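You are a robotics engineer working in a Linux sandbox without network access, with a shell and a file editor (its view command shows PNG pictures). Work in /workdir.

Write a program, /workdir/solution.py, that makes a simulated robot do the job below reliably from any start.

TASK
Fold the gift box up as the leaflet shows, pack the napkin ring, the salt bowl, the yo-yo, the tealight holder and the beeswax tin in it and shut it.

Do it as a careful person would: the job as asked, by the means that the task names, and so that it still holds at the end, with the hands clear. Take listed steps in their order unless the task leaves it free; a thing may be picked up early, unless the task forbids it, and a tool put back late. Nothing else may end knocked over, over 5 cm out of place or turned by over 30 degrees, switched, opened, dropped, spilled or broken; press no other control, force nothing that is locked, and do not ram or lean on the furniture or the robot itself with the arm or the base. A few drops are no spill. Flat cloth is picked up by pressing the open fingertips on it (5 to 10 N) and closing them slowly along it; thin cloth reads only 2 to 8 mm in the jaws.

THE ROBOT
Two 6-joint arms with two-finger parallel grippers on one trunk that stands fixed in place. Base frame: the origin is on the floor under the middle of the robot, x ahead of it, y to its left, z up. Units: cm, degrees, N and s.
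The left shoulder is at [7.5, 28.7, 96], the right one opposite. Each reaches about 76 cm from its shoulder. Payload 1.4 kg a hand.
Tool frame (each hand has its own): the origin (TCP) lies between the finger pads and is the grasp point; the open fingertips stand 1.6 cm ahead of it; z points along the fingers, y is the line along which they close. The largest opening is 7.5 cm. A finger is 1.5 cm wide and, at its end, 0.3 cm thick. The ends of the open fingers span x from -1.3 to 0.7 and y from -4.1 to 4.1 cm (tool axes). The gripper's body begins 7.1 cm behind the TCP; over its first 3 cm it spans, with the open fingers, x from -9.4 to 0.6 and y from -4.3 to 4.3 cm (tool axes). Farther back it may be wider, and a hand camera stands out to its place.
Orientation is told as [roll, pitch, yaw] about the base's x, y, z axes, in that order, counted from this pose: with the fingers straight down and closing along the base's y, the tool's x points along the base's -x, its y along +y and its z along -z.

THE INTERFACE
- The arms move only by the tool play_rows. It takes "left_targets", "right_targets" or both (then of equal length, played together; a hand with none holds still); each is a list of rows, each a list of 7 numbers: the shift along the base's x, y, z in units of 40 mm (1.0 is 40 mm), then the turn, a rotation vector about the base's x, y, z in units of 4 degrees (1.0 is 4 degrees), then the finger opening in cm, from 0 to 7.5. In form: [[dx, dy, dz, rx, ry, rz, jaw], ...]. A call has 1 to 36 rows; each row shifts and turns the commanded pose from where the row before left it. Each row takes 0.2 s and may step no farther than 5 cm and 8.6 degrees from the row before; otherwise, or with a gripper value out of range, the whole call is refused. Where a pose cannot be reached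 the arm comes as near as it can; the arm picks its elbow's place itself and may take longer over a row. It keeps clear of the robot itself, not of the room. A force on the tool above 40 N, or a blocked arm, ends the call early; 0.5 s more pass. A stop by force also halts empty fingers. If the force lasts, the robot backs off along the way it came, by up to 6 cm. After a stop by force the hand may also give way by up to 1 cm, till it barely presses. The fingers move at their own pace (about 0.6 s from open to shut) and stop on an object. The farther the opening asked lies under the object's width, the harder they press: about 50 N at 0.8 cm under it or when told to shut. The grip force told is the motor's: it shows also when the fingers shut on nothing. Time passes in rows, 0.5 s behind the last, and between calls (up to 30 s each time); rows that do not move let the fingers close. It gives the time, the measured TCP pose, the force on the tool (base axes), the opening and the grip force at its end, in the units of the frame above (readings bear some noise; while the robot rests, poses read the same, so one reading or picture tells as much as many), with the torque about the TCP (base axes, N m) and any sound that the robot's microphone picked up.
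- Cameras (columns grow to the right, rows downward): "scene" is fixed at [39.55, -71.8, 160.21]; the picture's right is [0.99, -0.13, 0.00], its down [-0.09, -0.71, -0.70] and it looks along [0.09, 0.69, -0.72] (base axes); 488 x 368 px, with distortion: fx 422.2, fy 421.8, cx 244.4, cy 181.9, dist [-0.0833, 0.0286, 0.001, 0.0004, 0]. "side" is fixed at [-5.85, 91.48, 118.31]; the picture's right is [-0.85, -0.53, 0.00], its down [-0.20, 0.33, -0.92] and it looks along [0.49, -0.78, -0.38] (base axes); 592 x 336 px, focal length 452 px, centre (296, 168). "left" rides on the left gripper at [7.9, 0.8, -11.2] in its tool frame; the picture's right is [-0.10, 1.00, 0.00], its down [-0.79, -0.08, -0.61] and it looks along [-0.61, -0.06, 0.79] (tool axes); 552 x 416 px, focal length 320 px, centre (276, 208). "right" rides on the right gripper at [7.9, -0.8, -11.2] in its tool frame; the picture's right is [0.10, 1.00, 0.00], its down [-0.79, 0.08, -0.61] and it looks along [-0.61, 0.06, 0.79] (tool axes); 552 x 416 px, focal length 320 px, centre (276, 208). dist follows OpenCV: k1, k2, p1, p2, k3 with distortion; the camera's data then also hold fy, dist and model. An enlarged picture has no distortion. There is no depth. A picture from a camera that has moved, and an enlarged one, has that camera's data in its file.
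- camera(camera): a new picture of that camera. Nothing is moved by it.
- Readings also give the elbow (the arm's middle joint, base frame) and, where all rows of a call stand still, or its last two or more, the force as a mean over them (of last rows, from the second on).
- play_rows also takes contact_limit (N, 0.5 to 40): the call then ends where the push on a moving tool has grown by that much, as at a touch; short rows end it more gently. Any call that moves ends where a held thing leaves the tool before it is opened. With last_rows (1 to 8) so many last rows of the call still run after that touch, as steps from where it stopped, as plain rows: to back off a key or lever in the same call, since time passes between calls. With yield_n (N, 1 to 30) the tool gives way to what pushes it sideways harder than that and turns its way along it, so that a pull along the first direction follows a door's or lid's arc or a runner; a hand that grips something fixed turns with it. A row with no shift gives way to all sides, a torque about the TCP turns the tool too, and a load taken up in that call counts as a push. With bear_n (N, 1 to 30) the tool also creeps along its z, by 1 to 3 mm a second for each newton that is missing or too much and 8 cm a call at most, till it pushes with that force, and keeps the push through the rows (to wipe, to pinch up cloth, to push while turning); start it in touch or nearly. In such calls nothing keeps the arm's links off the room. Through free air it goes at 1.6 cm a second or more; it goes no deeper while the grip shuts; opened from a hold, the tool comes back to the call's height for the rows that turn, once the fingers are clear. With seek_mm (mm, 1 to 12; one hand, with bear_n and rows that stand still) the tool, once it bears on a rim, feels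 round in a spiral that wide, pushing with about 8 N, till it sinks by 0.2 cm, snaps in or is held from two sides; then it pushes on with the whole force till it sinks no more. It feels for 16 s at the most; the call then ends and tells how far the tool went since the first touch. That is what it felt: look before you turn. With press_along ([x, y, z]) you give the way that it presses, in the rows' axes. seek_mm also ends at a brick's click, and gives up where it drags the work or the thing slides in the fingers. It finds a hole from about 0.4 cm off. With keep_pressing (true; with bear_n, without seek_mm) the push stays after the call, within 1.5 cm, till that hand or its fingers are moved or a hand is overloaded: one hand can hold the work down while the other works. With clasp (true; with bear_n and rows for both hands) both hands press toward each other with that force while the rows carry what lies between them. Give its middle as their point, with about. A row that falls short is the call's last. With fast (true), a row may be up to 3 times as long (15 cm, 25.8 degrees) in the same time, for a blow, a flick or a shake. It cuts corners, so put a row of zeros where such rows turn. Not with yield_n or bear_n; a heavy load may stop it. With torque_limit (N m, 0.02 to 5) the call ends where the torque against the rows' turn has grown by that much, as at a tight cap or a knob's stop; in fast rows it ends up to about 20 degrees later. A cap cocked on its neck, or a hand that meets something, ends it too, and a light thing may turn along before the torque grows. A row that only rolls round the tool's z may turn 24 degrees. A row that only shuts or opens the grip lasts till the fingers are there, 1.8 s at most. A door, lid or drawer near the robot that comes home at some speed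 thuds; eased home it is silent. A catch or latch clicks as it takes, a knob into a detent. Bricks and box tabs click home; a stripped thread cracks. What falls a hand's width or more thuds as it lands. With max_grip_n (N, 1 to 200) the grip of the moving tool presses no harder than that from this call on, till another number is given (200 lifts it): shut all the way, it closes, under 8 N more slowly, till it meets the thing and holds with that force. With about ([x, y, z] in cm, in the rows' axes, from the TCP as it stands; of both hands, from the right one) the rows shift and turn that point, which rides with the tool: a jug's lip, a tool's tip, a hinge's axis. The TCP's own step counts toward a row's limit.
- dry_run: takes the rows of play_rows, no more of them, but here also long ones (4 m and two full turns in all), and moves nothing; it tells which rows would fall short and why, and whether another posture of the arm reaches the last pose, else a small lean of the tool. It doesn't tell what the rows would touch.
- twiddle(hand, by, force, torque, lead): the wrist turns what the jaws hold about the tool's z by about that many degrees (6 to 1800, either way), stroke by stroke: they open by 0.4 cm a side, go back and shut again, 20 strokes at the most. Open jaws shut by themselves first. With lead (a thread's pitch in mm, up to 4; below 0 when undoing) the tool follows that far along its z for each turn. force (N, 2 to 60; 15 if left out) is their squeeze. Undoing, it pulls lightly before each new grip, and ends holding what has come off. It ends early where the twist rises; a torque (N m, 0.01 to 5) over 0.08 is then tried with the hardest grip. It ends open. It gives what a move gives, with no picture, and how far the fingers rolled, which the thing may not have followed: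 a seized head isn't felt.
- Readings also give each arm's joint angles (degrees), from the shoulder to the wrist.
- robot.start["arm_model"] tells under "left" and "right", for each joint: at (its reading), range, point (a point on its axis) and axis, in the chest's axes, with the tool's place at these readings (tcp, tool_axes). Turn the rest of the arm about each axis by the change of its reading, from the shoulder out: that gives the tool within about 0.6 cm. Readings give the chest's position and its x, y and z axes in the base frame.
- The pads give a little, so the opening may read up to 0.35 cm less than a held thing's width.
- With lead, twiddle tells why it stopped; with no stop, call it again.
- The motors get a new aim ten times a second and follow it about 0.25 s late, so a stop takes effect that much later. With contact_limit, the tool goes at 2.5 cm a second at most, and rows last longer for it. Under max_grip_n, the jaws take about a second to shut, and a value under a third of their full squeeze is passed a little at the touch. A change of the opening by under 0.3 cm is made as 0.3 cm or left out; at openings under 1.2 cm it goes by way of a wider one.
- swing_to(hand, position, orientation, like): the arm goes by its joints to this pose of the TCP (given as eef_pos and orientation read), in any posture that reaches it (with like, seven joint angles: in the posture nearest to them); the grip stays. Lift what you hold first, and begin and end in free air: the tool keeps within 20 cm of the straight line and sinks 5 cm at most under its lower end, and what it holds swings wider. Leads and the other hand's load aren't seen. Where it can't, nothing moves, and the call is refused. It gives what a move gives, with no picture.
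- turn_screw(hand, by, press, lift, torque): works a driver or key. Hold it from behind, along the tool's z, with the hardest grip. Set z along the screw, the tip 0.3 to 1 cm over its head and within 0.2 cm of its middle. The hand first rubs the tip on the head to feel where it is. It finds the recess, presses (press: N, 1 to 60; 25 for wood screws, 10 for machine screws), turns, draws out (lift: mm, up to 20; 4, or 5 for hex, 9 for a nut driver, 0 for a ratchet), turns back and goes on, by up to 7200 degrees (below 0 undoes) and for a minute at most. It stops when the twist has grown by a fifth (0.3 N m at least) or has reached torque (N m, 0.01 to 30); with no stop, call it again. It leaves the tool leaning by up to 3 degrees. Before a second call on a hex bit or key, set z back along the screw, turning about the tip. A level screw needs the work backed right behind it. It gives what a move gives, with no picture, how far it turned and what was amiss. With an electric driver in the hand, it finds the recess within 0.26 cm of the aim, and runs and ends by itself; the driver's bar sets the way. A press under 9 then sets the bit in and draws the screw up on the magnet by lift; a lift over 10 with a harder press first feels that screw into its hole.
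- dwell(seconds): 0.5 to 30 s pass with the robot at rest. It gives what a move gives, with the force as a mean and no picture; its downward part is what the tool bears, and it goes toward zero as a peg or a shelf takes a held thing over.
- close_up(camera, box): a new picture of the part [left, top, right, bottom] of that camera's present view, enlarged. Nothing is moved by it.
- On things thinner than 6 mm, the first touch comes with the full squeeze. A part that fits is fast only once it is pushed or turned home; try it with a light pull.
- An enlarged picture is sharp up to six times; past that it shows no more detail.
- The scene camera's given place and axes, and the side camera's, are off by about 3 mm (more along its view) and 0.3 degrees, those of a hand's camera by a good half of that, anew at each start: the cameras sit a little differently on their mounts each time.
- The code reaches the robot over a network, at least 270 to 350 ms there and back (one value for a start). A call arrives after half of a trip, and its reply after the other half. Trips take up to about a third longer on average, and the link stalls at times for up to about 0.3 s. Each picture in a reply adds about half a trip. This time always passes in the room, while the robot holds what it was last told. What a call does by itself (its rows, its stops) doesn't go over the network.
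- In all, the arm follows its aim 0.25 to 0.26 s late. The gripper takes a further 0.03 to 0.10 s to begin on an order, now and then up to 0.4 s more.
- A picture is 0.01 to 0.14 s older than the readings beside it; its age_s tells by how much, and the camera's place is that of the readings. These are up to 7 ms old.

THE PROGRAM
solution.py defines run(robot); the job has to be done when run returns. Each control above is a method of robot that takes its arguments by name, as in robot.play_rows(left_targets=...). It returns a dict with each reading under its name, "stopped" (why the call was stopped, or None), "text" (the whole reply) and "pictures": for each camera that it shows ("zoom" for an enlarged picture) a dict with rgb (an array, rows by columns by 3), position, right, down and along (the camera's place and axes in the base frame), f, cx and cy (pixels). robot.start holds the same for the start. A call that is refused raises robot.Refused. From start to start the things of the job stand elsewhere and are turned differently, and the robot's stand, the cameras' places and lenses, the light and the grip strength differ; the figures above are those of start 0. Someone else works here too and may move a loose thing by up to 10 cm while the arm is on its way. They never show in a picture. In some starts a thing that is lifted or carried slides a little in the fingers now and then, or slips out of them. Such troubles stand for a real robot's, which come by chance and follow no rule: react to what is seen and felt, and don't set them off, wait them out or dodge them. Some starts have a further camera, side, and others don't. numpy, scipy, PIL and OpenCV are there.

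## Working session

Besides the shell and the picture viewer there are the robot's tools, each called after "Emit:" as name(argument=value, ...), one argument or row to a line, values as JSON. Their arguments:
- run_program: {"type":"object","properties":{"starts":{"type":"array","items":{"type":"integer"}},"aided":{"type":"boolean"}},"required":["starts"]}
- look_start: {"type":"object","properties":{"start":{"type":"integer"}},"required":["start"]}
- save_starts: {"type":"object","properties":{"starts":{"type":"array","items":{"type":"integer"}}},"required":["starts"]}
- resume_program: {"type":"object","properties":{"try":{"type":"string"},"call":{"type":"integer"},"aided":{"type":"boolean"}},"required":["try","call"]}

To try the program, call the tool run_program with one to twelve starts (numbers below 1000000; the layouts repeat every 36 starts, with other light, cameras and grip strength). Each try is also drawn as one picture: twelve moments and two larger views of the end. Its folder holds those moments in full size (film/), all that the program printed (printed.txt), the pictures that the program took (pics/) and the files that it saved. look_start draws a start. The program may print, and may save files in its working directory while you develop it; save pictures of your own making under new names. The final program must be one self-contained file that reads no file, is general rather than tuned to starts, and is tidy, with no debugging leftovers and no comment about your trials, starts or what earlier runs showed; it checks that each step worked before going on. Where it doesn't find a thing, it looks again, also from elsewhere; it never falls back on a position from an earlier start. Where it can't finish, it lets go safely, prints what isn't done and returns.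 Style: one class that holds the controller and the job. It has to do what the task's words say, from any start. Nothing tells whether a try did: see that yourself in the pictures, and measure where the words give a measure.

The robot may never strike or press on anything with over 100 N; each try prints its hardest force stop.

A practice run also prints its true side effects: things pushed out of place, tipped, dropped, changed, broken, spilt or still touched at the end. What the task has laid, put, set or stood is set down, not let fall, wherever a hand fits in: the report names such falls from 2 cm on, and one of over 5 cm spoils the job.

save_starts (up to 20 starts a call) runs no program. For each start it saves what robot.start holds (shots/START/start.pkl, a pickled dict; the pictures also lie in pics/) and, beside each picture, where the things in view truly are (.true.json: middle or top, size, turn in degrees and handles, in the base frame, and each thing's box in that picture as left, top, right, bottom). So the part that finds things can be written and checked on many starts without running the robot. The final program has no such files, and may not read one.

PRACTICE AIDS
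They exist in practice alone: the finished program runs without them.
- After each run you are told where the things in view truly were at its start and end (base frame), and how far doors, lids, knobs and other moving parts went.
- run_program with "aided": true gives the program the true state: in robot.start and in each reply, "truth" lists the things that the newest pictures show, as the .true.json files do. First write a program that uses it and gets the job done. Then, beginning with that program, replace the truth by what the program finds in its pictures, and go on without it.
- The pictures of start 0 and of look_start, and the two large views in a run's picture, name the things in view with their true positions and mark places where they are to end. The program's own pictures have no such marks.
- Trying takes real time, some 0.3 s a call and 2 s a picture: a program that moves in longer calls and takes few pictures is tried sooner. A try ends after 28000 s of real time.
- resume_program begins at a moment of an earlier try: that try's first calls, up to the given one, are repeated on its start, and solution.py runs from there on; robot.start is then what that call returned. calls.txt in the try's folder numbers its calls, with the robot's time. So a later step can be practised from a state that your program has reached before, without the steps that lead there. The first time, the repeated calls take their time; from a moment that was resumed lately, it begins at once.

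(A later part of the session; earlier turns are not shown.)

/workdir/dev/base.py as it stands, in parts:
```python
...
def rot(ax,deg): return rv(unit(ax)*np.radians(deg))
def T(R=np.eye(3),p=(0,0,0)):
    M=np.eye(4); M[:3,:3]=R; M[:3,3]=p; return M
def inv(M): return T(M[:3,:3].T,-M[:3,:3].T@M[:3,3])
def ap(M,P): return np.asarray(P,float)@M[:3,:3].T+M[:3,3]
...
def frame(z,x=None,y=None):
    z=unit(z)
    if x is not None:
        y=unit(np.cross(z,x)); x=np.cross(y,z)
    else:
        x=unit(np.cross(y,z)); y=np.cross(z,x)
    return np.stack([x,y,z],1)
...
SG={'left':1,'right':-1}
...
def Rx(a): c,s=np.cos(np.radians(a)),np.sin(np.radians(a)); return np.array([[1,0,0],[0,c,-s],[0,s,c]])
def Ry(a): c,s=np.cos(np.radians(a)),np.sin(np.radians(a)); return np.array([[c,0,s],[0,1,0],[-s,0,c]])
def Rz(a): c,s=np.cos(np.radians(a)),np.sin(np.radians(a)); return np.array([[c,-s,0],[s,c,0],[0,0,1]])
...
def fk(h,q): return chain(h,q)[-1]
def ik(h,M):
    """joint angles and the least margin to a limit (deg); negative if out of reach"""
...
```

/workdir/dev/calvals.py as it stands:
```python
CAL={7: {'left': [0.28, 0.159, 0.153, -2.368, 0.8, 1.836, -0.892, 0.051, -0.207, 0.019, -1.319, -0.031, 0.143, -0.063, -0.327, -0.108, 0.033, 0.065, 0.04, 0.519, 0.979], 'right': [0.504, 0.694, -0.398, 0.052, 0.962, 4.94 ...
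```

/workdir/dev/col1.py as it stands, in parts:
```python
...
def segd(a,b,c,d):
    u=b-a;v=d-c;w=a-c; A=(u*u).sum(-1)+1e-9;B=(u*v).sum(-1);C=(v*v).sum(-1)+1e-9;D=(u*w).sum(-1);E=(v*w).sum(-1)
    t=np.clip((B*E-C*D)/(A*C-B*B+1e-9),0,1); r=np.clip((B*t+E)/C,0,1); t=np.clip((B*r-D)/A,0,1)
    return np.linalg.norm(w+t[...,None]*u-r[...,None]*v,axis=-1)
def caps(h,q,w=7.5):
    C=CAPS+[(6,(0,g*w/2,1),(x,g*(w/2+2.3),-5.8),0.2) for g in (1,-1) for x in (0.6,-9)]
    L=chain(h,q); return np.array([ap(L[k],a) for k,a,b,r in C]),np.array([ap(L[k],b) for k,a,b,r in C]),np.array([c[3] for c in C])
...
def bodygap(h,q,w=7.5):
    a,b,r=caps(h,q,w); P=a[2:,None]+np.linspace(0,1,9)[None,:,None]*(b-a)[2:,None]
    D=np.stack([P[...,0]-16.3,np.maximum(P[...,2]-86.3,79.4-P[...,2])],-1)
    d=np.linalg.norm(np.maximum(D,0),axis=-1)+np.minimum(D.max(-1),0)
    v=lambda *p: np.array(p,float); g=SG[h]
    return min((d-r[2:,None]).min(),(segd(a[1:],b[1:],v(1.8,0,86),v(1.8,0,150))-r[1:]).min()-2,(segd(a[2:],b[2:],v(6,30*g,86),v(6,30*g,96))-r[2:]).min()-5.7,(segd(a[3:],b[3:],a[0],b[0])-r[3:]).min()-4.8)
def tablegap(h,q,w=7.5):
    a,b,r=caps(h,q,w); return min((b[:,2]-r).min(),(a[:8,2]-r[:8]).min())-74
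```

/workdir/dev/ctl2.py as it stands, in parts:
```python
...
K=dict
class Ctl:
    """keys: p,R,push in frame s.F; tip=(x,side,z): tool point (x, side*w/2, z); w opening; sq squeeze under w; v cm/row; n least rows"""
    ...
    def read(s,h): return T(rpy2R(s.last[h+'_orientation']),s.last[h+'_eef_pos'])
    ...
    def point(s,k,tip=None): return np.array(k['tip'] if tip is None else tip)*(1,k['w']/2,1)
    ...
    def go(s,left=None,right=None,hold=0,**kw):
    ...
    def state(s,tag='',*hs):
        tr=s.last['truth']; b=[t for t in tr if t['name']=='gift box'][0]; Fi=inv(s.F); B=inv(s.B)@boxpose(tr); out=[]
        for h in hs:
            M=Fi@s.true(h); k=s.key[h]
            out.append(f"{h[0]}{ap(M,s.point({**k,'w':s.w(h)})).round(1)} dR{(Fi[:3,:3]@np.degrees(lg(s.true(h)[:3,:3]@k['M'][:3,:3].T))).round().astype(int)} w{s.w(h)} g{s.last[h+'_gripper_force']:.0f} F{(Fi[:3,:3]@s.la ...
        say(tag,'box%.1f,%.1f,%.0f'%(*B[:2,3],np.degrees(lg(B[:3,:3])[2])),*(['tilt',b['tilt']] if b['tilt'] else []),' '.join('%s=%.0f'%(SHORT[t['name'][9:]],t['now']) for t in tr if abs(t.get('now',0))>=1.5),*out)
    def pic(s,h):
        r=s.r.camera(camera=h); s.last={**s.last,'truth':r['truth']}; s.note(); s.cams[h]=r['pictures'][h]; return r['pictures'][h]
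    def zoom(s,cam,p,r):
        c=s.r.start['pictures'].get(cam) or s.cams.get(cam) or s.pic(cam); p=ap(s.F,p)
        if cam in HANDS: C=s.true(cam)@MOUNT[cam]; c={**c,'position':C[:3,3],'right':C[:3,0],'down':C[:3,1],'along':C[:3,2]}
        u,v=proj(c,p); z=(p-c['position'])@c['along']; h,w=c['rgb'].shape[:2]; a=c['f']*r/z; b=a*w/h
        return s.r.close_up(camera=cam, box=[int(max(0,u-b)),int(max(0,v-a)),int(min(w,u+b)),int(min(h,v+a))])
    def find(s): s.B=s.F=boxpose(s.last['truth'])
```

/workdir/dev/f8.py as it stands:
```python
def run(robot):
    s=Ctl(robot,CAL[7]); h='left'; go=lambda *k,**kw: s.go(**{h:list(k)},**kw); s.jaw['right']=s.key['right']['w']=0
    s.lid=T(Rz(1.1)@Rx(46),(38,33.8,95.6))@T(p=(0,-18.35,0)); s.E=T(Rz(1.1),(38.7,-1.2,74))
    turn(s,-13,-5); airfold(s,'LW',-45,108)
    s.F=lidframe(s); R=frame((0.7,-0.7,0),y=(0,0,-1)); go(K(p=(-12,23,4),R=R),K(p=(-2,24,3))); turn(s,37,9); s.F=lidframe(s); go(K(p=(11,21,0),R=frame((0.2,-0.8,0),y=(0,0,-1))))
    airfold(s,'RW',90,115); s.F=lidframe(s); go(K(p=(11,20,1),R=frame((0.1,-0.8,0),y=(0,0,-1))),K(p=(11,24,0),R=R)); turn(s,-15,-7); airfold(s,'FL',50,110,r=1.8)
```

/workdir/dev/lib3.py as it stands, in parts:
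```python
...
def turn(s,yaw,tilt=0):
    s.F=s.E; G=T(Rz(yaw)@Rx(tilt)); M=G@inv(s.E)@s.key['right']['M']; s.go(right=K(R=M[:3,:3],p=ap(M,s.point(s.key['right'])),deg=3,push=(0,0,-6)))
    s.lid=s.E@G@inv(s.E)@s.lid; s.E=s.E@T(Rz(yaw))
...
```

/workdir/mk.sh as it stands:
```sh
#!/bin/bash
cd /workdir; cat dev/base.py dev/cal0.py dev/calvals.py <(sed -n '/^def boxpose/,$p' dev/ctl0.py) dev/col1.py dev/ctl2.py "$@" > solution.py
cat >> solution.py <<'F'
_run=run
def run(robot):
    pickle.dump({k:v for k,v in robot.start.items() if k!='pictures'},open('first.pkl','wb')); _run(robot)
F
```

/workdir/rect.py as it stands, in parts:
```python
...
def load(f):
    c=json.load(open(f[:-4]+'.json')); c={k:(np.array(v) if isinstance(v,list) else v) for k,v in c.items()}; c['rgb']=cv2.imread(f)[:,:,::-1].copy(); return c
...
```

View /workdir/pics/m.png

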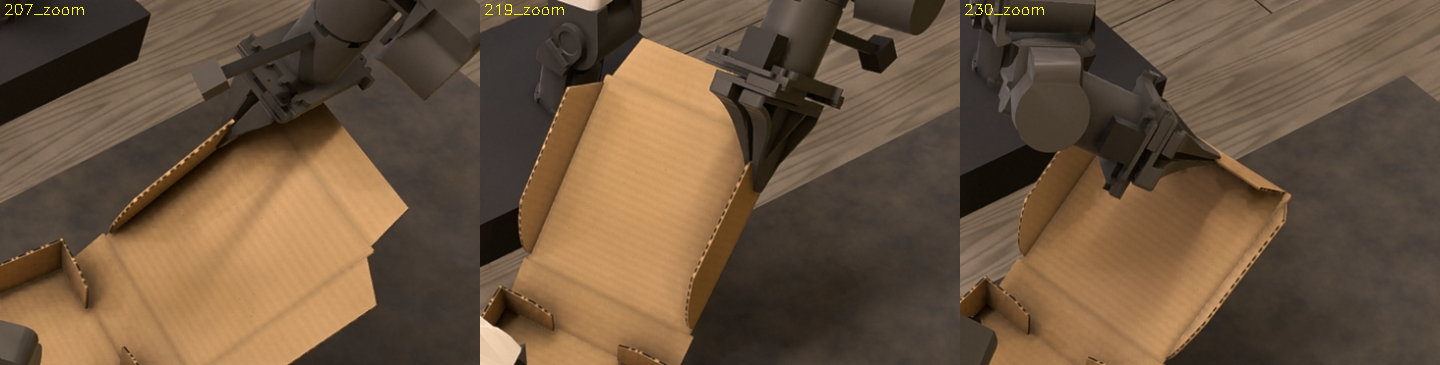

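```bash
cd /workdir
cat > dev/box0.py <<'E'
def sym(half): return half+[(-x,y) for x,y in half[::-1]]
PANELS={'floor':(None,None,None,sym([(9.15,-9.65),(9.15,9.65)])),
 'FW':('floor',(0,-9.65),(-1,0),sym([(9.25,-14.57),(9.25,-9.65)])),'WT':('FW',(0,-14.57),(-1,0),sym([(8.86,-15.24),(8.86,-14.57)])),'IW':('WT',(0,-15.24),(-1,0),sym([(8.58,-19.83),(8.86,-15.24)])),
 'BW':('floor',(0,9.65),(1,0),sym([(9.14,9.65),(9.14,14.55)])),'LID':('BW',(0,14.55),(1,0),sym([(8.74,14.55),(8.74,32.9)])),'FL':('LID',(0,32.9),(1,0),sym([(8.22,32.9),(7.04,36.97)]))}
for c,g in (('L',-1),('R',1)):
    m=lambda P:[(g*x,y) for x,y in P]
    PANELS[c+'S']=('floor',(9.15*g,0),(0,-g),m([(9.15,-9.33),(14.03,-9.33),(14.03,9.33),(9.15,9.33)]))
    PANELS[c+'FE']=(c+'S',(0,-9.33),(-1,0),m([(9.46,-9.33),(9.46,-15.21),(12.83,-15.21),(13.84,-13.19),(13.84,-9.33)]))
    PANELS[c+'BE']=(c+'S',(0,9.33),(1,0),m([(13.84,9.33),(13.84,13.02),(12.84,15.04),(9.45,15.04),(9.45,9.33)]))
    PANELS[c+'W']=('LID',(8.7*g,0),(0,-g),m([(8.74,15.18),(9.97,15.64),(11.19,16.83),(12.79,19.66),(12.79,30.66),(8.74,32.24)]))
def frames(ang):
    F={}
    for n,(par,p,a,_) in PANELS.items():
        F[n]=np.eye(4) if par is None else F[par]@T(rot((*a,0),ang.get(n,0)),(*p,0.15))@T(p=(-p[0],-p[1],-0.15))
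    return F
def grid(poly):
    poly=np.array(poly,np.float32); lo,hi=poly.min(0),poly.max(0)
    return np.array([(x,y,0.15) for x in np.linspace(lo[0],hi[0],int(hi[0]-lo[0])+2) for y in np.linspace(lo[1],hi[1],int(hi[1]-lo[1])+2) if cv2.pointPolygonTest(poly,(float(x),float(y)),True)>-0.1])
GRID={n:grid(v[3]) for n,v in PANELS.items()}
def cloud(B,ang): F=frames(ang); return np.vstack([ap(B@F[n],GRID[n]) for n in F])
def handgap(h,q,w,P,skip=0):
    x,y,z=ap(inv(fk(h,q)),P).T; t=1.65-z; u=abs(y)-w/2
    fin=np.max([-u,(u-0.3-0.27*t)*.96,x-0.6,(-x-0.6-0.84*t)*.77,-t,t-8.7],0)+9*(t<skip)
    body=np.max([x-0.6,-9.4-x,abs(y)-5.3,z+7.1,-10.2-z],0)
    cam=np.linalg.norm([x-7.95,y-0.8*SG[h],z+11.25],axis=0)-2
    a,b,r=caps(h,q,w); k=[1,2,3,4,7]; d=segd(a[k,None],b[k,None],P[None,::3],P[None,::3])-r[k,None]
    return min(fin.min(),body.min(),cam.min(),d.min())
TRAY=dict(LS=90,RS=90,LFE=90,RFE=90,LBE=90,RBE=90,FW=90,WT=90,IW=90)
E
cat > dev/b4.py <<'E'
for f in ('base','col1','box0'): exec(open(f'/workdir/dev/{f}.py').read())
def aim(az,el,roll): return Rz(az)@Ry(el)@Rx(roll)@frame((1,0,0),x=(0,0,1))
def score(h,B,R,path):
    m=99
    for p,ang in path:
        q,j=ik(h,B@T(R,p-R@(0,0,1.65))); m=min(m,j/5)
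        if m>0: m=min(m,bodygap(h,q,0),tablegap(h,q,0),handgap(h,q,0,ap(B,ang),2.5)*3)
        if m<0: break
    return m
for x in (36,42):
  for yaw in (0,20,40):
    B=T(Rz(yaw),(x,6,74)); out=[]
    for h,n,g,azs in (('left','RW',1,range(-160,-95,15)),('right','LW',-1,range(0,75,15))):
        path=[]
        for bw,lid,th,off in ((45,22,63,2),(45,22,103,0),(70,40,103,0),(88,70,103,0),(88,70,90,2.5)):
            a={**TRAY,'BW':bw,'LID':lid,'LW':th,'RW':th,'FL':63}; path.append((ap(frames(a)[n],(g*11.4,26.5,0))+(g*off,0,0),cloud(np.eye(4),a)))
        out.append(sorted([(round(float(score(h,B,aim(az,el,ro),path)),1),az,el,ro) for az in azs for el in (15,30,45,60) for ro in range(-180,180,30)])[::-1][:3])
    print(x,yaw,*out)
E
python3 dev/b4.py
```

```text
36 0 [(-0.0, -115, 60, -180), (-0.4, -100, 30, -30), (-0.5, -100, 45, 120)] [(-0.0, 45, 60, 90), (-0.1, 60, 60, 120), (-0.1, 60, 60, -150)]
36 20 [(-0.0, -115, 60, 90), (-0.0, -130, 45, 0), (-0.1, -115, 45, 60)] [(1.0, 45, 30, 150), (0.6, 60, 30, 150), (0.6, 45, 45, 120)]
36 40 [(1.8, -145, 45, 60), (1.4, -130, 30, 60), (1.4, -145, 45, 90)] [(1.9, 30, 30, 150), (1.8, 60, 15, 150), (1.7, 45, 30, 150)]
42 0 [(-1.2, -100, 60, -180), (-1.3, -100, 45, -30), (-1.5, -100, 45, -60)] [(2.5, 30, 30, 150), (1.7, 45, 30, 150), (1.7, 15, 30, 120)]
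42 20 [(-0.0, -115, 60, 90), (-0.1, -100, 15, -60), (-0.1, -115, 45, 60)] [(2.8, 30, 30, 150), (2.5, 45, 30, 120), (2.3, 30, 30, 120)]
42 40 [(1.4, -130, 30, 60), (1.1, -145, 45, -30), (0.8, -145, 45, 0)] [(3.8, 30, 30, 120), (3.8, 15, 30, -90), (2.9, 45, 15, 120)]
```

```bash
cd /workdir && cat >> dev/lib3.py <<'E'
def aim(az,el,roll): return Rz(az)@Ry(el)@Rx(roll)@frame((1,0,0),x=(0,0,1))
def on(n,x,y,z=0,**a): return ap(frames({**TRAY,**a})[n],(x,y,z))
E
cat > dev/f9.py <<'E'
def run(robot):
    s=Ctl(robot,CAL[7]); h='left'; go=lambda *k,**kw: s.go(**{h:list(k)},**kw); s.jaw['right']=s.key['right']['w']=0
    s.lid=np.eye(4); s.E=T(Rz(11),(38.7,-1.6,74)); turn(s,-11,-11); s.find(); s.state('flat','right')
    R=aim(-55,25,0)
    go(K(p=(0,24,27),R=aim(-10,50,0),w=0),K(p=(0,39,22),R=R),K(p=(0,38,11)),K(p=on('LID',0,30,-2,BW=32)))
    go(*[K(p=on('LID',0,30,BW=b,LID=l),R=aim(-55,e,0)) for b,l,e in ((33,0,25),(45,3,25),(56,8,25),(63,16,30),(69,28,35),(74,40,40),(79,50,45))]); s.pic(h); s.state('creased',h)
    s.last=robot.dwell(seconds=15); s.zoom('scene',(0,5,8),16)
    go(*[K(p=on('LID',0,30,BW=b,LID=l),R=aim(-55,e,0)) for b,l,e in ((69,28,35),(56,8,25),(45,0,25))],K(by=(0,3,10))); s.pic(h); s.state('free',h)
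    M=inv(s.B)@s.key['right']['M']; s.F=T(Rz(42),(40,6,74)); s.go(right=[K(R=M[:3,:3],p=ap(M,s.point(s.key['right'])),push=(0,0,-1),deg=3,v=1),K(w=4,n=2,push=(0,0,0)),K(by=(0,0,7))]); s.pic('scene'); s.find(); s.state('turned')
E
./mk.sh dev/lib2.py dev/box0.py dev/lib3.py dev/f9.py && python3 - <<'E'
import pickle,numpy as np
exec(open('/workdir/dev/base.py').read())
d=pickle.load(open('/workdir/runs/050_start7/first.pkl','rb')); e=pickle.load(open('/workdir/runs/054_start7/first.pkl','rb'))
for k in e:
    if k.startswith(('left','right')): d[k]=e[k]
import os; os.makedirs('/workdir/runs/000_fake',exist_ok=True); pickle.dump(d,open('/workdir/runs/000_fake/first.pkl','wb'))
E
python3 mock.py 7 0; grep TIGHT /tmp/mock/log.txt
```

```text
flat box0.0,0.0,0 WT=88 IW=91 FW=89 RFE=90 LFE=90 RS=89 LS=91 RBE=90 LBE=92 r[ -0.5 -10.3  -1.1] dR[-3  1  0] w0.0 g38 F[0 1 5]
LIMIT left 0 [-17.13 -27.9  131.6   42.26  75.32 127.64] -9.636862144911802
    go(K(p=(0,24,27),R=aim(-10,50,0),w=0),K(p=(0,39,22),R=R),K(p=(0,38,11)),K(p=on('LID',0,30,-2,BW=32)))
    ~~^^^^^^^^^^^^^^^^^^^^^^^^^^^^^^^^^^^^^^^^^^^^^^^^^^^^^^^^^^^^^^^^^^^^^^^^^^^^^^^^^^^^^^^^^^^^^^^^^^^
  File "/workdir/solution.py", line 298, in <lambda>
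    s=Ctl(robot,CAL[7]); h='left'; go=lambda *k,**kw: s.go(**{h:list(k)},**kw); s.jaw['right']=s.key['right']['w']=0
                                                      ~~~~^^^^^^^^^^^^^^^^^^^^
  File "/workdir/solution.py", line 164, in go
    if m<-8: say('LIMIT',h,j,q,m); raise RuntimeError('limit')
                                   ^^^^^^^^^^^^^^^^^^^^^^^^^^^
RuntimeError: limit
```

```bash
cd /workdir && ls && wc -l dev/*.py && cat mk.sh lg.sh
```

```text
dev
lg.sh
mk.sh
mock.py
mont.py
pics
rect.py
runs
shots
showtruth.py
solution.py
start0
   10 dev/a1.py
   16 dev/a10.py
   24 dev/a2.py
   21 dev/a3.py
   20 dev/a4.py
   14 dev/a5.py
   13 dev/a6.py
   11 dev/a7.py
   14 dev/a8.py
   37 dev/a9.py
   38 dev/a9b.py
   16 dev/b1.py
   20 dev/b2.py
   23 dev/b3.py
   18 dev/b4.py
   61 dev/base.py
   28 dev/box0.py
   13 dev/cal0.py
    1 dev/calvals.py
   15 dev/col0.py
   20 dev/col1.py
   31 dev/ctl0.py
   63 dev/ctl1.py
   90 dev/ctl2.py
   21 dev/e1.py
   15 dev/e10.py
   33 dev/e11.py
   33 dev/e12.py
   31 dev/e13.py
   31 dev/e14.py
   21 dev/e15.py
   30 dev/e16.py
   13 dev/e17.py
   19 dev/e2.py
   12 dev/e3.py
    9 dev/e4.py
   19 dev/e5.py
   29 dev/e6.py
   21 dev/e7.py
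   30 dev/e8.py
   32 dev/e9.py
   16 dev/f1.py
   31 dev/f2.py
    4 dev/f3.py
    8 dev/f4.py
   17 dev/f5.py
   11 dev/f6.py
   11 dev/f7.py
    6 dev/f8.py
    9 dev/f9.py
   53 dev/lib2.py
   17 dev/lib3.py
   34 dev/vis0.py
 1233 total
#!/bin/bash
cd /workdir; cat dev/base.py dev/cal0.py dev/calvals.py <(sed -n '/^def boxpose/,$p' dev/ctl0.py) dev/col1.py dev/ctl2.py "$@" > solution.py
cat >> solution.py <<'F'
_run=run
def run(robot):
    pickle.dump({k:v for k,v in robot.start.items() if k!='pictures'},open('first.pkl','wb')); _run(robot)
F
#!/bin/bash
cd /workdir; d=$(ls -d runs/* | tail -1); echo $d; cut -c1-220 $d/log.txt | grep -v -e "joint angles" -e elbow -e chest
```

```bash
cd /workdir && cat dev/base.py dev/ctl2.py dev/col1.py
```

```text
import numpy as np, cv2, time, pickle
from scipy.spatial.transform import Rotation as Rot
from scipy.optimize import least_squares
np.set_printoptions(precision=2,suppress=True,linewidth=200)
R0=np.diag([-1.,1,-1])
def rv(v): return Rot.from_rotvec(v).as_matrix()
def lg(R): return Rot.from_matrix(R).as_rotvec()
def unit(v): v=np.asarray(v,float); return v/np.linalg.norm(v)
def rot(ax,deg): return rv(unit(ax)*np.radians(deg))
def T(R=np.eye(3),p=(0,0,0)):
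    M=np.eye(4); M[:3,:3]=R; M[:3,3]=p; return M
def inv(M): return T(M[:3,:3].T,-M[:3,:3].T@M[:3,3])
def ap(M,P): return np.asarray(P,float)@M[:3,:3].T+M[:3,3]
def rpy2R(o): return Rot.from_euler('xyz',o,degrees=True).as_matrix()@R0
def R2rpy(R): return Rot.from_matrix(R@R0).as_euler('xyz',degrees=True)
def frame(z,x=None,y=None):
    z=unit(z)
    if x is not None:
        y=unit(np.cross(z,x)); x=np.cross(y,z)
    else:
        x=unit(np.cross(y,z)); y=np.cross(z,x)
    return np.stack([x,y,z],1)
J=[0,1,3,4,5,6]
SG={'left':1,'right':-1}
LO=np.array([-148,-88,2,-88,2,-118.]); HI=np.array([173,118,175,88,178,118.])
FA=np.hypot(24.5,6); FB=np.degrees(np.arctan2(6,24.5))
def Rx(a): c,s=np.cos(np.radians(a)),np.sin(np.radians(a)); return np.array([[1,0,0],[0,c,-s],[0,s,c]])
def Ry(a): c,s=np.cos(np.radians(a)),np.sin(np.radians(a)); return np.array([[c,0,s],[0,1,0],[-s,0,c]])
def Rz(a): c,s=np.cos(np.radians(a)),np.sin(np.radians(a)); return np.array([[c,-s,0],[s,c,0],[0,0,1]])
def chain(h,q):
    g=SG[h]
    L=[T(Rz(-g*q[0]),(5.99,30*g,96))]
    for R,p in ((Ry(q[1]),(2,0,0)),(Ry(q[2]-90),(0,0,26.4)),(Ry(q[3]),(24.5,0,6)),(Rz(g*(q[4]-90)),(7.4,0,0)),(Rx(-g*q[5]),(0,0,0)),(Ry(90),(16.62,0,-4.4))):
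        L.append(L[-1]@T(R,p))
    return L
def fk(h,q): return chain(h,q)[-1]
def ik(h,M):
    """joint angles and the least margin to a limit (deg); negative if out of reach"""
    g=SG[h]; w=ap(M,(-4.4,0,-16.62))-(5.99,30*g,96)
    a=np.degrees(np.arctan2(w[1],w[0])); R=Rz(-a)@M[:3,:3]@Ry(-90); z=R[:,0]
    b=np.degrees(np.arcsin(np.clip(z[1],-1,1))); ph=np.degrees(np.arctan2(-z[2],z[0]))
    if ph<-90: ph+=360
    X=Rz(-b)@Ry(-ph)@R; r=np.degrees(np.arctan2(X[2,1],X[1,1]))
    u=np.hypot(w[0],w[1])-2-7.4*np.cos(np.radians(ph)); v=w[2]+7.4*np.sin(np.radians(ph)); d=np.hypot(u,v)
    e=np.degrees(np.arccos(np.clip((d*d-26.4**2-FA**2)/(2*26.4*FA),-1,1)))
    q2=np.degrees(np.arctan2(u,v)-np.arctan2(FA*np.sin(np.radians(e)),26.4+FA*np.cos(np.radians(e))))
    q3=e+FB
    q=np.array([-g*a,q2,q3,ph-q2-q3+90,90+g*b,-g*r])
    return q,min(np.min(q-LO),np.min(HI-q),(26.4+FA-0.3-d)*8)
def proj(c,P):
    d=np.asarray(P)-c['position']; z=d@c['along']; x=(d@c['right'])/z; y=(d@c['down'])/z
    if 'dist' in c:
        k1,k2,p1,p2,k3=c['dist']; r=x*x+y*y; g=1+k1*r+k2*r*r+k3*r**3
        x,y=x*g+2*p1*x*y+p2*(r+2*x*x),y*g+p1*(r+2*y*y)+2*p2*x*y
    return np.stack([c['cx']+c['f']*x,c['cy']+c.get('fy',c['f'])*y],-1)
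def camT(c): return T(Rot.from_matrix(np.stack([c['right'],c['down'],c['along']],1)).as_matrix(),c['position'])
def nudge(C,x): return C@T(rv(np.radians(x[3:6])),x[:3])
def jac(h,q,tip=(0,0,0)):
    L=chain(h,q); g=SG[h]; p=ap(L[-1],tip)
    A=np.array([M[:3,:3]@a for M,a in zip(L,[(0,0,-g),(0,1,0),(0,1,0),(0,1,0),(0,0,g),(-g,0,0)])])
    return np.vstack([np.cross(A,[p-M[:3,3] for M in L[:6]]).T,A.T])
HANDS=('left','right')
LOG=open('log.txt','w')
def say(*a): print(*a,file=LOG,flush=True)
SHORT={'left front ear':'LFE','right front ear':'RFE','left back ear':'LBE','right back ear':'RBE','left side':'LS','right side':'RS','front wall':'FW','wall top':'WT','inner wall':'IW','back wall':'BW','lid':'LID','left lid wing':'LW','right lid wing':'RW','lid flap':'FL'}
MOUNT={h:T(Rot.from_matrix([[-0.097*g,-0.787,-0.61],[0.995,-0.077*g,-0.06*g],[0,-0.612,0.791]]).as_matrix(),(7.95,0.8*g,-11.25)) for h,g in SG.items()}
KJ=np.array([80,80,80,10,10,10.])
LAG=np.array([.17,.36,.27,.21,.24,.24])
DOWN=(0,0,-1)
def sin(a): return np.sin(np.radians(a))
def cos(a): return np.cos(np.radians(a))
K=dict
class Ctl:
    """keys: p,R,push in frame s.F; tip=(x,side,z): tool point (x, side*w/2, z); w opening; sq squeeze under w; v cm/row; n least rows"""
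    def __init__(s,robot,cal):
        s.r=robot; s.last=robot.start; s.cal={h:np.array(cal[h]) for h in HANDS}; s.ang={}; s.note()
        s.jaw={h:float(np.clip(s.last[h+'_gripper_width'],0,7.5)) for h in HANDS}
        s.B=s.F=boxpose(robot.start['truth']); s.cams={}; s.qd={}; s.way={h:np.zeros(6) for h in HANDS}; s.cmd={}; s.key={}
        for h in HANDS: s.key[h]=K(w=s.jaw[h],sq=0,tip=np.array((0,0,1.65))); s.sync(h)
    def note(s):
        for t in s.last['truth']:
            if 'now' in t and t['name'][9:] in SHORT: s.ang[SHORT[t['name'][9:]]]=t['now']
        s.ang['IN']=s.ang.get('IW',0)+s.ang.get('WT',0)
    def sync(s,h): s.cmd[h]=s.read(h); s.key[h].update(M=s.true(h),push=np.zeros(3)); s.qd[h]=ik(h,s.cmd[h])[0]
    def read(s,h): return T(rpy2R(s.last[h+'_orientation']),s.last[h+'_eef_pos'])
    def true(s,h): return calfk(h,ik(h,s.read(h))[0],s.cal[h])
    def w(s,h): return s.last[h+'_gripper_width']
    def toq(s,h,W):
        M=W
        for i in range(3):
            E=calfk(h,ik(h,M)[0],s.cal[h]); M=T(W[:3,:3]@E[:3,:3].T@M[:3,:3],M[:3,3]+W[:3,3]-E[:3,3])
        return ik(h,M)
    def point(s,k,tip=None): return np.array(k['tip'] if tip is None else tip)*(1,k['w']/2,1)
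    def resolve(s,a,k):
        b={**a,**{n:k[n] for n in ('w','sq','tip') if n in k}}; Fr=s.F[:3,:3]
        R=Fr@k['R'] if 'R' in k else a['M'][:3,:3]
        p=ap(s.F,k['p']) if 'p' in k else ap(a['M'],s.point(a,b['tip']))+Fr@k.get('by',(0,0,0))
        b['M']=T(R,p-R@s.point(b))
        if 'push' in k: b['push']=Fr@k['push']
        return b
    def swing(s,h,**k):
        w=k.get('w',s.key[h]['w']); b=s.resolve(s.key[h],k); q,m=s.toq(h,b['M']); M=fk(h,q)
        if m<0: say('LIMIT swing',h,q,m); raise RuntimeError('limit')
        s.last=s.r.swing_to(hand=h,position=M[:3,3].tolist(),orientation=R2rpy(M[:3,:3]).tolist(),like=np.insert(q,2,0).tolist()); s.cmd[h]=M; s.key[h]=b; s.qd[h]=q; s.note()
    def go(s,left=None,right=None,hold=0,**kw):
        P={h:(w if isinstance(w,list) else [w]) for h,w in (('left',left),('right',right)) if w is not None}
        rows={h:[] for h in P}; low=np.full(4,99.)
        for j in range(max(map(len,P.values()))):
            Kk={h:P[h][j] if j<len(P[h]) else {} for h in P}; A=dict(s.key); Bk={h:s.resolve(A[h],Kk[h]) for h in P}
            n=int(np.ceil(max(max(np.linalg.norm(Bk[h]['M'][:3,3]-A[h]['M'][:3,3])/Kk[h].get('v',2),np.degrees(np.linalg.norm(lg(Bk[h]['M'][:3,:3]@A[h]['M'][:3,:3].T)))/Kk[h].get('deg',6),Kk[h].get('n',1),np.linalg.norm(Bk[h]['push']-A[h]['push'])/3) for h in P)-1e-6))
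            for t in np.arange(1,n+1)/n:
                for h in P:
                    a,b=A[h],Bk[h]; mix=lambda x,y: x+t*(y-x); ta,tb=s.point(a,b['tip']),s.point(b); tip=mix(ta,tb)
                    R=rv(lg(b['M'][:3,:3]@a['M'][:3,:3].T)*t)@a['M'][:3,:3]
                    q,m=s.toq(h,T(R,mix(ap(a['M'],ta),ap(b['M'],tb))-R@tip)); w=mix(a['w'],b['w']); tg=tablegap(h,q,w)
                    q=q+np.degrees(jac(h,q,tip)[:3].T@mix(a['push'],b['push'])/100/KJ); m=min(m,ik(h,fk(h,q))[1])
                    if m<-8: say('LIMIT',h,j,q,m); raise RuntimeError('limit')
                    q=np.clip(q,np.maximum(LO,(-999,-999,22,-999,0,-999)),HI)
                    s.way[h]=np.clip(s.way[h]+(q-s.qd[h])/0.08,-1,1); s.qd[h]=q; M=fk(h,q+LAG*s.way[h])
                    d=np.round(M[:3,3]-s.cmd[h][:3,3],2); r=np.degrees(lg(M[:3,:3]@s.cmd[h][:3,:3].T)); r=np.round(r*min(1,8.4/(np.linalg.norm(r)+1e-9)),1)
                    jaw=float(np.clip(w-b['sq'],0,7.5))
                    if abs(jaw-s.jaw[h])>=0.299 or jaw in (0,7.5): s.jaw[h]=jaw
                    rows[h].append([*(d/4),*(r/4),s.jaw[h]]); s.cmd[h]=T(rv(np.radians(r))@s.cmd[h][:3,:3],s.cmd[h][:3,3]+d)
                    qw=q if m<low[0] else qw; low[:3]=np.minimum(low[:3],(m,bodygap(h,q,w),tg))
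                low[3]=min(low[3],gap(s.qd['left'],s.qd['right'],s.jaw['left'],s.jaw['right']))
            s.key.update(Bk)
        if (low<(2,1,0.3,1.5)).any(): say('   TIGHT joint/body/table/arms',low.round(1),qw.round() if low[0]<2 else '')
        for h in P: rows[h]+=[[0]*6+[s.jaw[h]]]*hold
        for i in range(0,len(rows[h]),36):
            s.last=s.r.play_rows(**{h+'_targets':np.array(rows[h][i:i+36]).tolist() for h in P},**kw); s.note()
            for l in s.last.get('text','').splitlines():
                if not l.startswith(('left_','right_','time_s','chest','truth','left joints','right joints','stops so far')): say('   >',l[:150])
            if s.last['stopped']:
                say('STOPPED',s.last['stopped'])
                for h in P: s.sync(h)
                return False
        return True
    def state(s,tag='',*hs):
        tr=s.last['truth']; b=[t for t in tr if t['name']=='gift box'][0]; Fi=inv(s.F); B=inv(s.B)@boxpose(tr); out=[]
        for h in hs:
            M=Fi@s.true(h); k=s.key[h]
            out.append(f"{h[0]}{ap(M,s.point({**k,'w':s.w(h)})).round(1)} dR{(Fi[:3,:3]@np.degrees(lg(s.true(h)[:3,:3]@k['M'][:3,:3].T))).round().astype(int)} w{s.w(h)} g{s.last[h+'_gripper_force']:.0f} F{(Fi[:3,:3]@s.last[h+'_contact_force']).round().astype(int)}")
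        say(tag,'box%.1f,%.1f,%.0f'%(*B[:2,3],np.degrees(lg(B[:3,:3])[2])),*(['tilt',b['tilt']] if b['tilt'] else []),' '.join('%s=%.0f'%(SHORT[t['name'][9:]],t['now']) for t in tr if abs(t.get('now',0))>=1.5),*out)
    def pic(s,h):
        r=s.r.camera(camera=h); s.last={**s.last,'truth':r['truth']}; s.note(); s.cams[h]=r['pictures'][h]; return r['pictures'][h]
    def zoom(s,cam,p,r):
        c=s.r.start['pictures'].get(cam) or s.cams.get(cam) or s.pic(cam); p=ap(s.F,p)
        if cam in HANDS: C=s.true(cam)@MOUNT[cam]; c={**c,'position':C[:3,3],'right':C[:3,0],'down':C[:3,1],'along':C[:3,2]}
        u,v=proj(c,p); z=(p-c['position'])@c['along']; h,w=c['rgb'].shape[:2]; a=c['f']*r/z; b=a*w/h
        return s.r.close_up(camera=cam, box=[int(max(0,u-b)),int(max(0,v-a)),int(min(w,u+b)),int(min(h,v+a))])
    def find(s): s.B=s.F=boxpose(s.last['truth'])
CAPS=[(1,(0,0,0),(0,0.4,28.2),7.4),(2,(0,0,6.6),(25.9,0,7.5),3.7),(3,(-1,0,2),(7.3,0,7),3.2),(3,(0.9,-1.1,0.5),(0.9,1.1,0.5),4.0),(6,(-4.5,0,-16.8),(-4.5,0,-13),2.6),
 (6,(-0.5,-4.8,-9),(-0.5,4.8,-9),0.5),(6,(-9,-4.6,-8.6),(-9,4.6,-8.6),0.3),(6,(-1.2,0,-13.8),(9.5,0,-11.2),0.6)]
def segd(a,b,c,d):
    u=b-a;v=d-c;w=a-c; A=(u*u).sum(-1)+1e-9;B=(u*v).sum(-1);C=(v*v).sum(-1)+1e-9;D=(u*w).sum(-1);E=(v*w).sum(-1)
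    t=np.clip((B*E-C*D)/(A*C-B*B+1e-9),0,1); r=np.clip((B*t+E)/C,0,1); t=np.clip((B*r-D)/A,0,1)
    return np.linalg.norm(w+t[...,None]*u-r[...,None]*v,axis=-1)
def caps(h,q,w=7.5):
    C=CAPS+[(6,(0,g*w/2,1),(x,g*(w/2+2.3),-5.8),0.2) for g in (1,-1) for x in (0.6,-9)]
    L=chain(h,q); return np.array([ap(L[k],a) for k,a,b,r in C]),np.array([ap(L[k],b) for k,a,b,r in C]),np.array([c[3] for c in C])
def gap(ql,qr,wl=7.5,wr=7.5):
    a,b,r=caps('left',ql,wl); c,d,t=caps('right',qr,wr)
    return (segd(a[:,None],b[:,None],c[None],d[None])-r[:,None]-t[None]).min()
def bodygap(h,q,w=7.5):
    a,b,r=caps(h,q,w); P=a[2:,None]+np.linspace(0,1,9)[None,:,None]*(b-a)[2:,None]
    D=np.stack([P[...,0]-16.3,np.maximum(P[...,2]-86.3,79.4-P[...,2])],-1)
    d=np.linalg.norm(np.maximum(D,0),axis=-1)+np.minimum(D.max(-1),0)
    v=lambda *p: np.array(p,float); g=SG[h]
    return min((d-r[2:,None]).min(),(segd(a[1:],b[1:],v(1.8,0,86),v(1.8,0,150))-r[1:]).min()-2,(segd(a[2:],b[2:],v(6,30*g,86),v(6,30*g,96))-r[2:]).min()-5.7,(segd(a[3:],b[3:],a[0],b[0])-r[3:]).min()-4.8)
def tablegap(h,q,w=7.5):
    a,b,r=caps(h,q,w); return min((b[:,2]-r).min(),(a[:8,2]-r[:8]).min())-74
```

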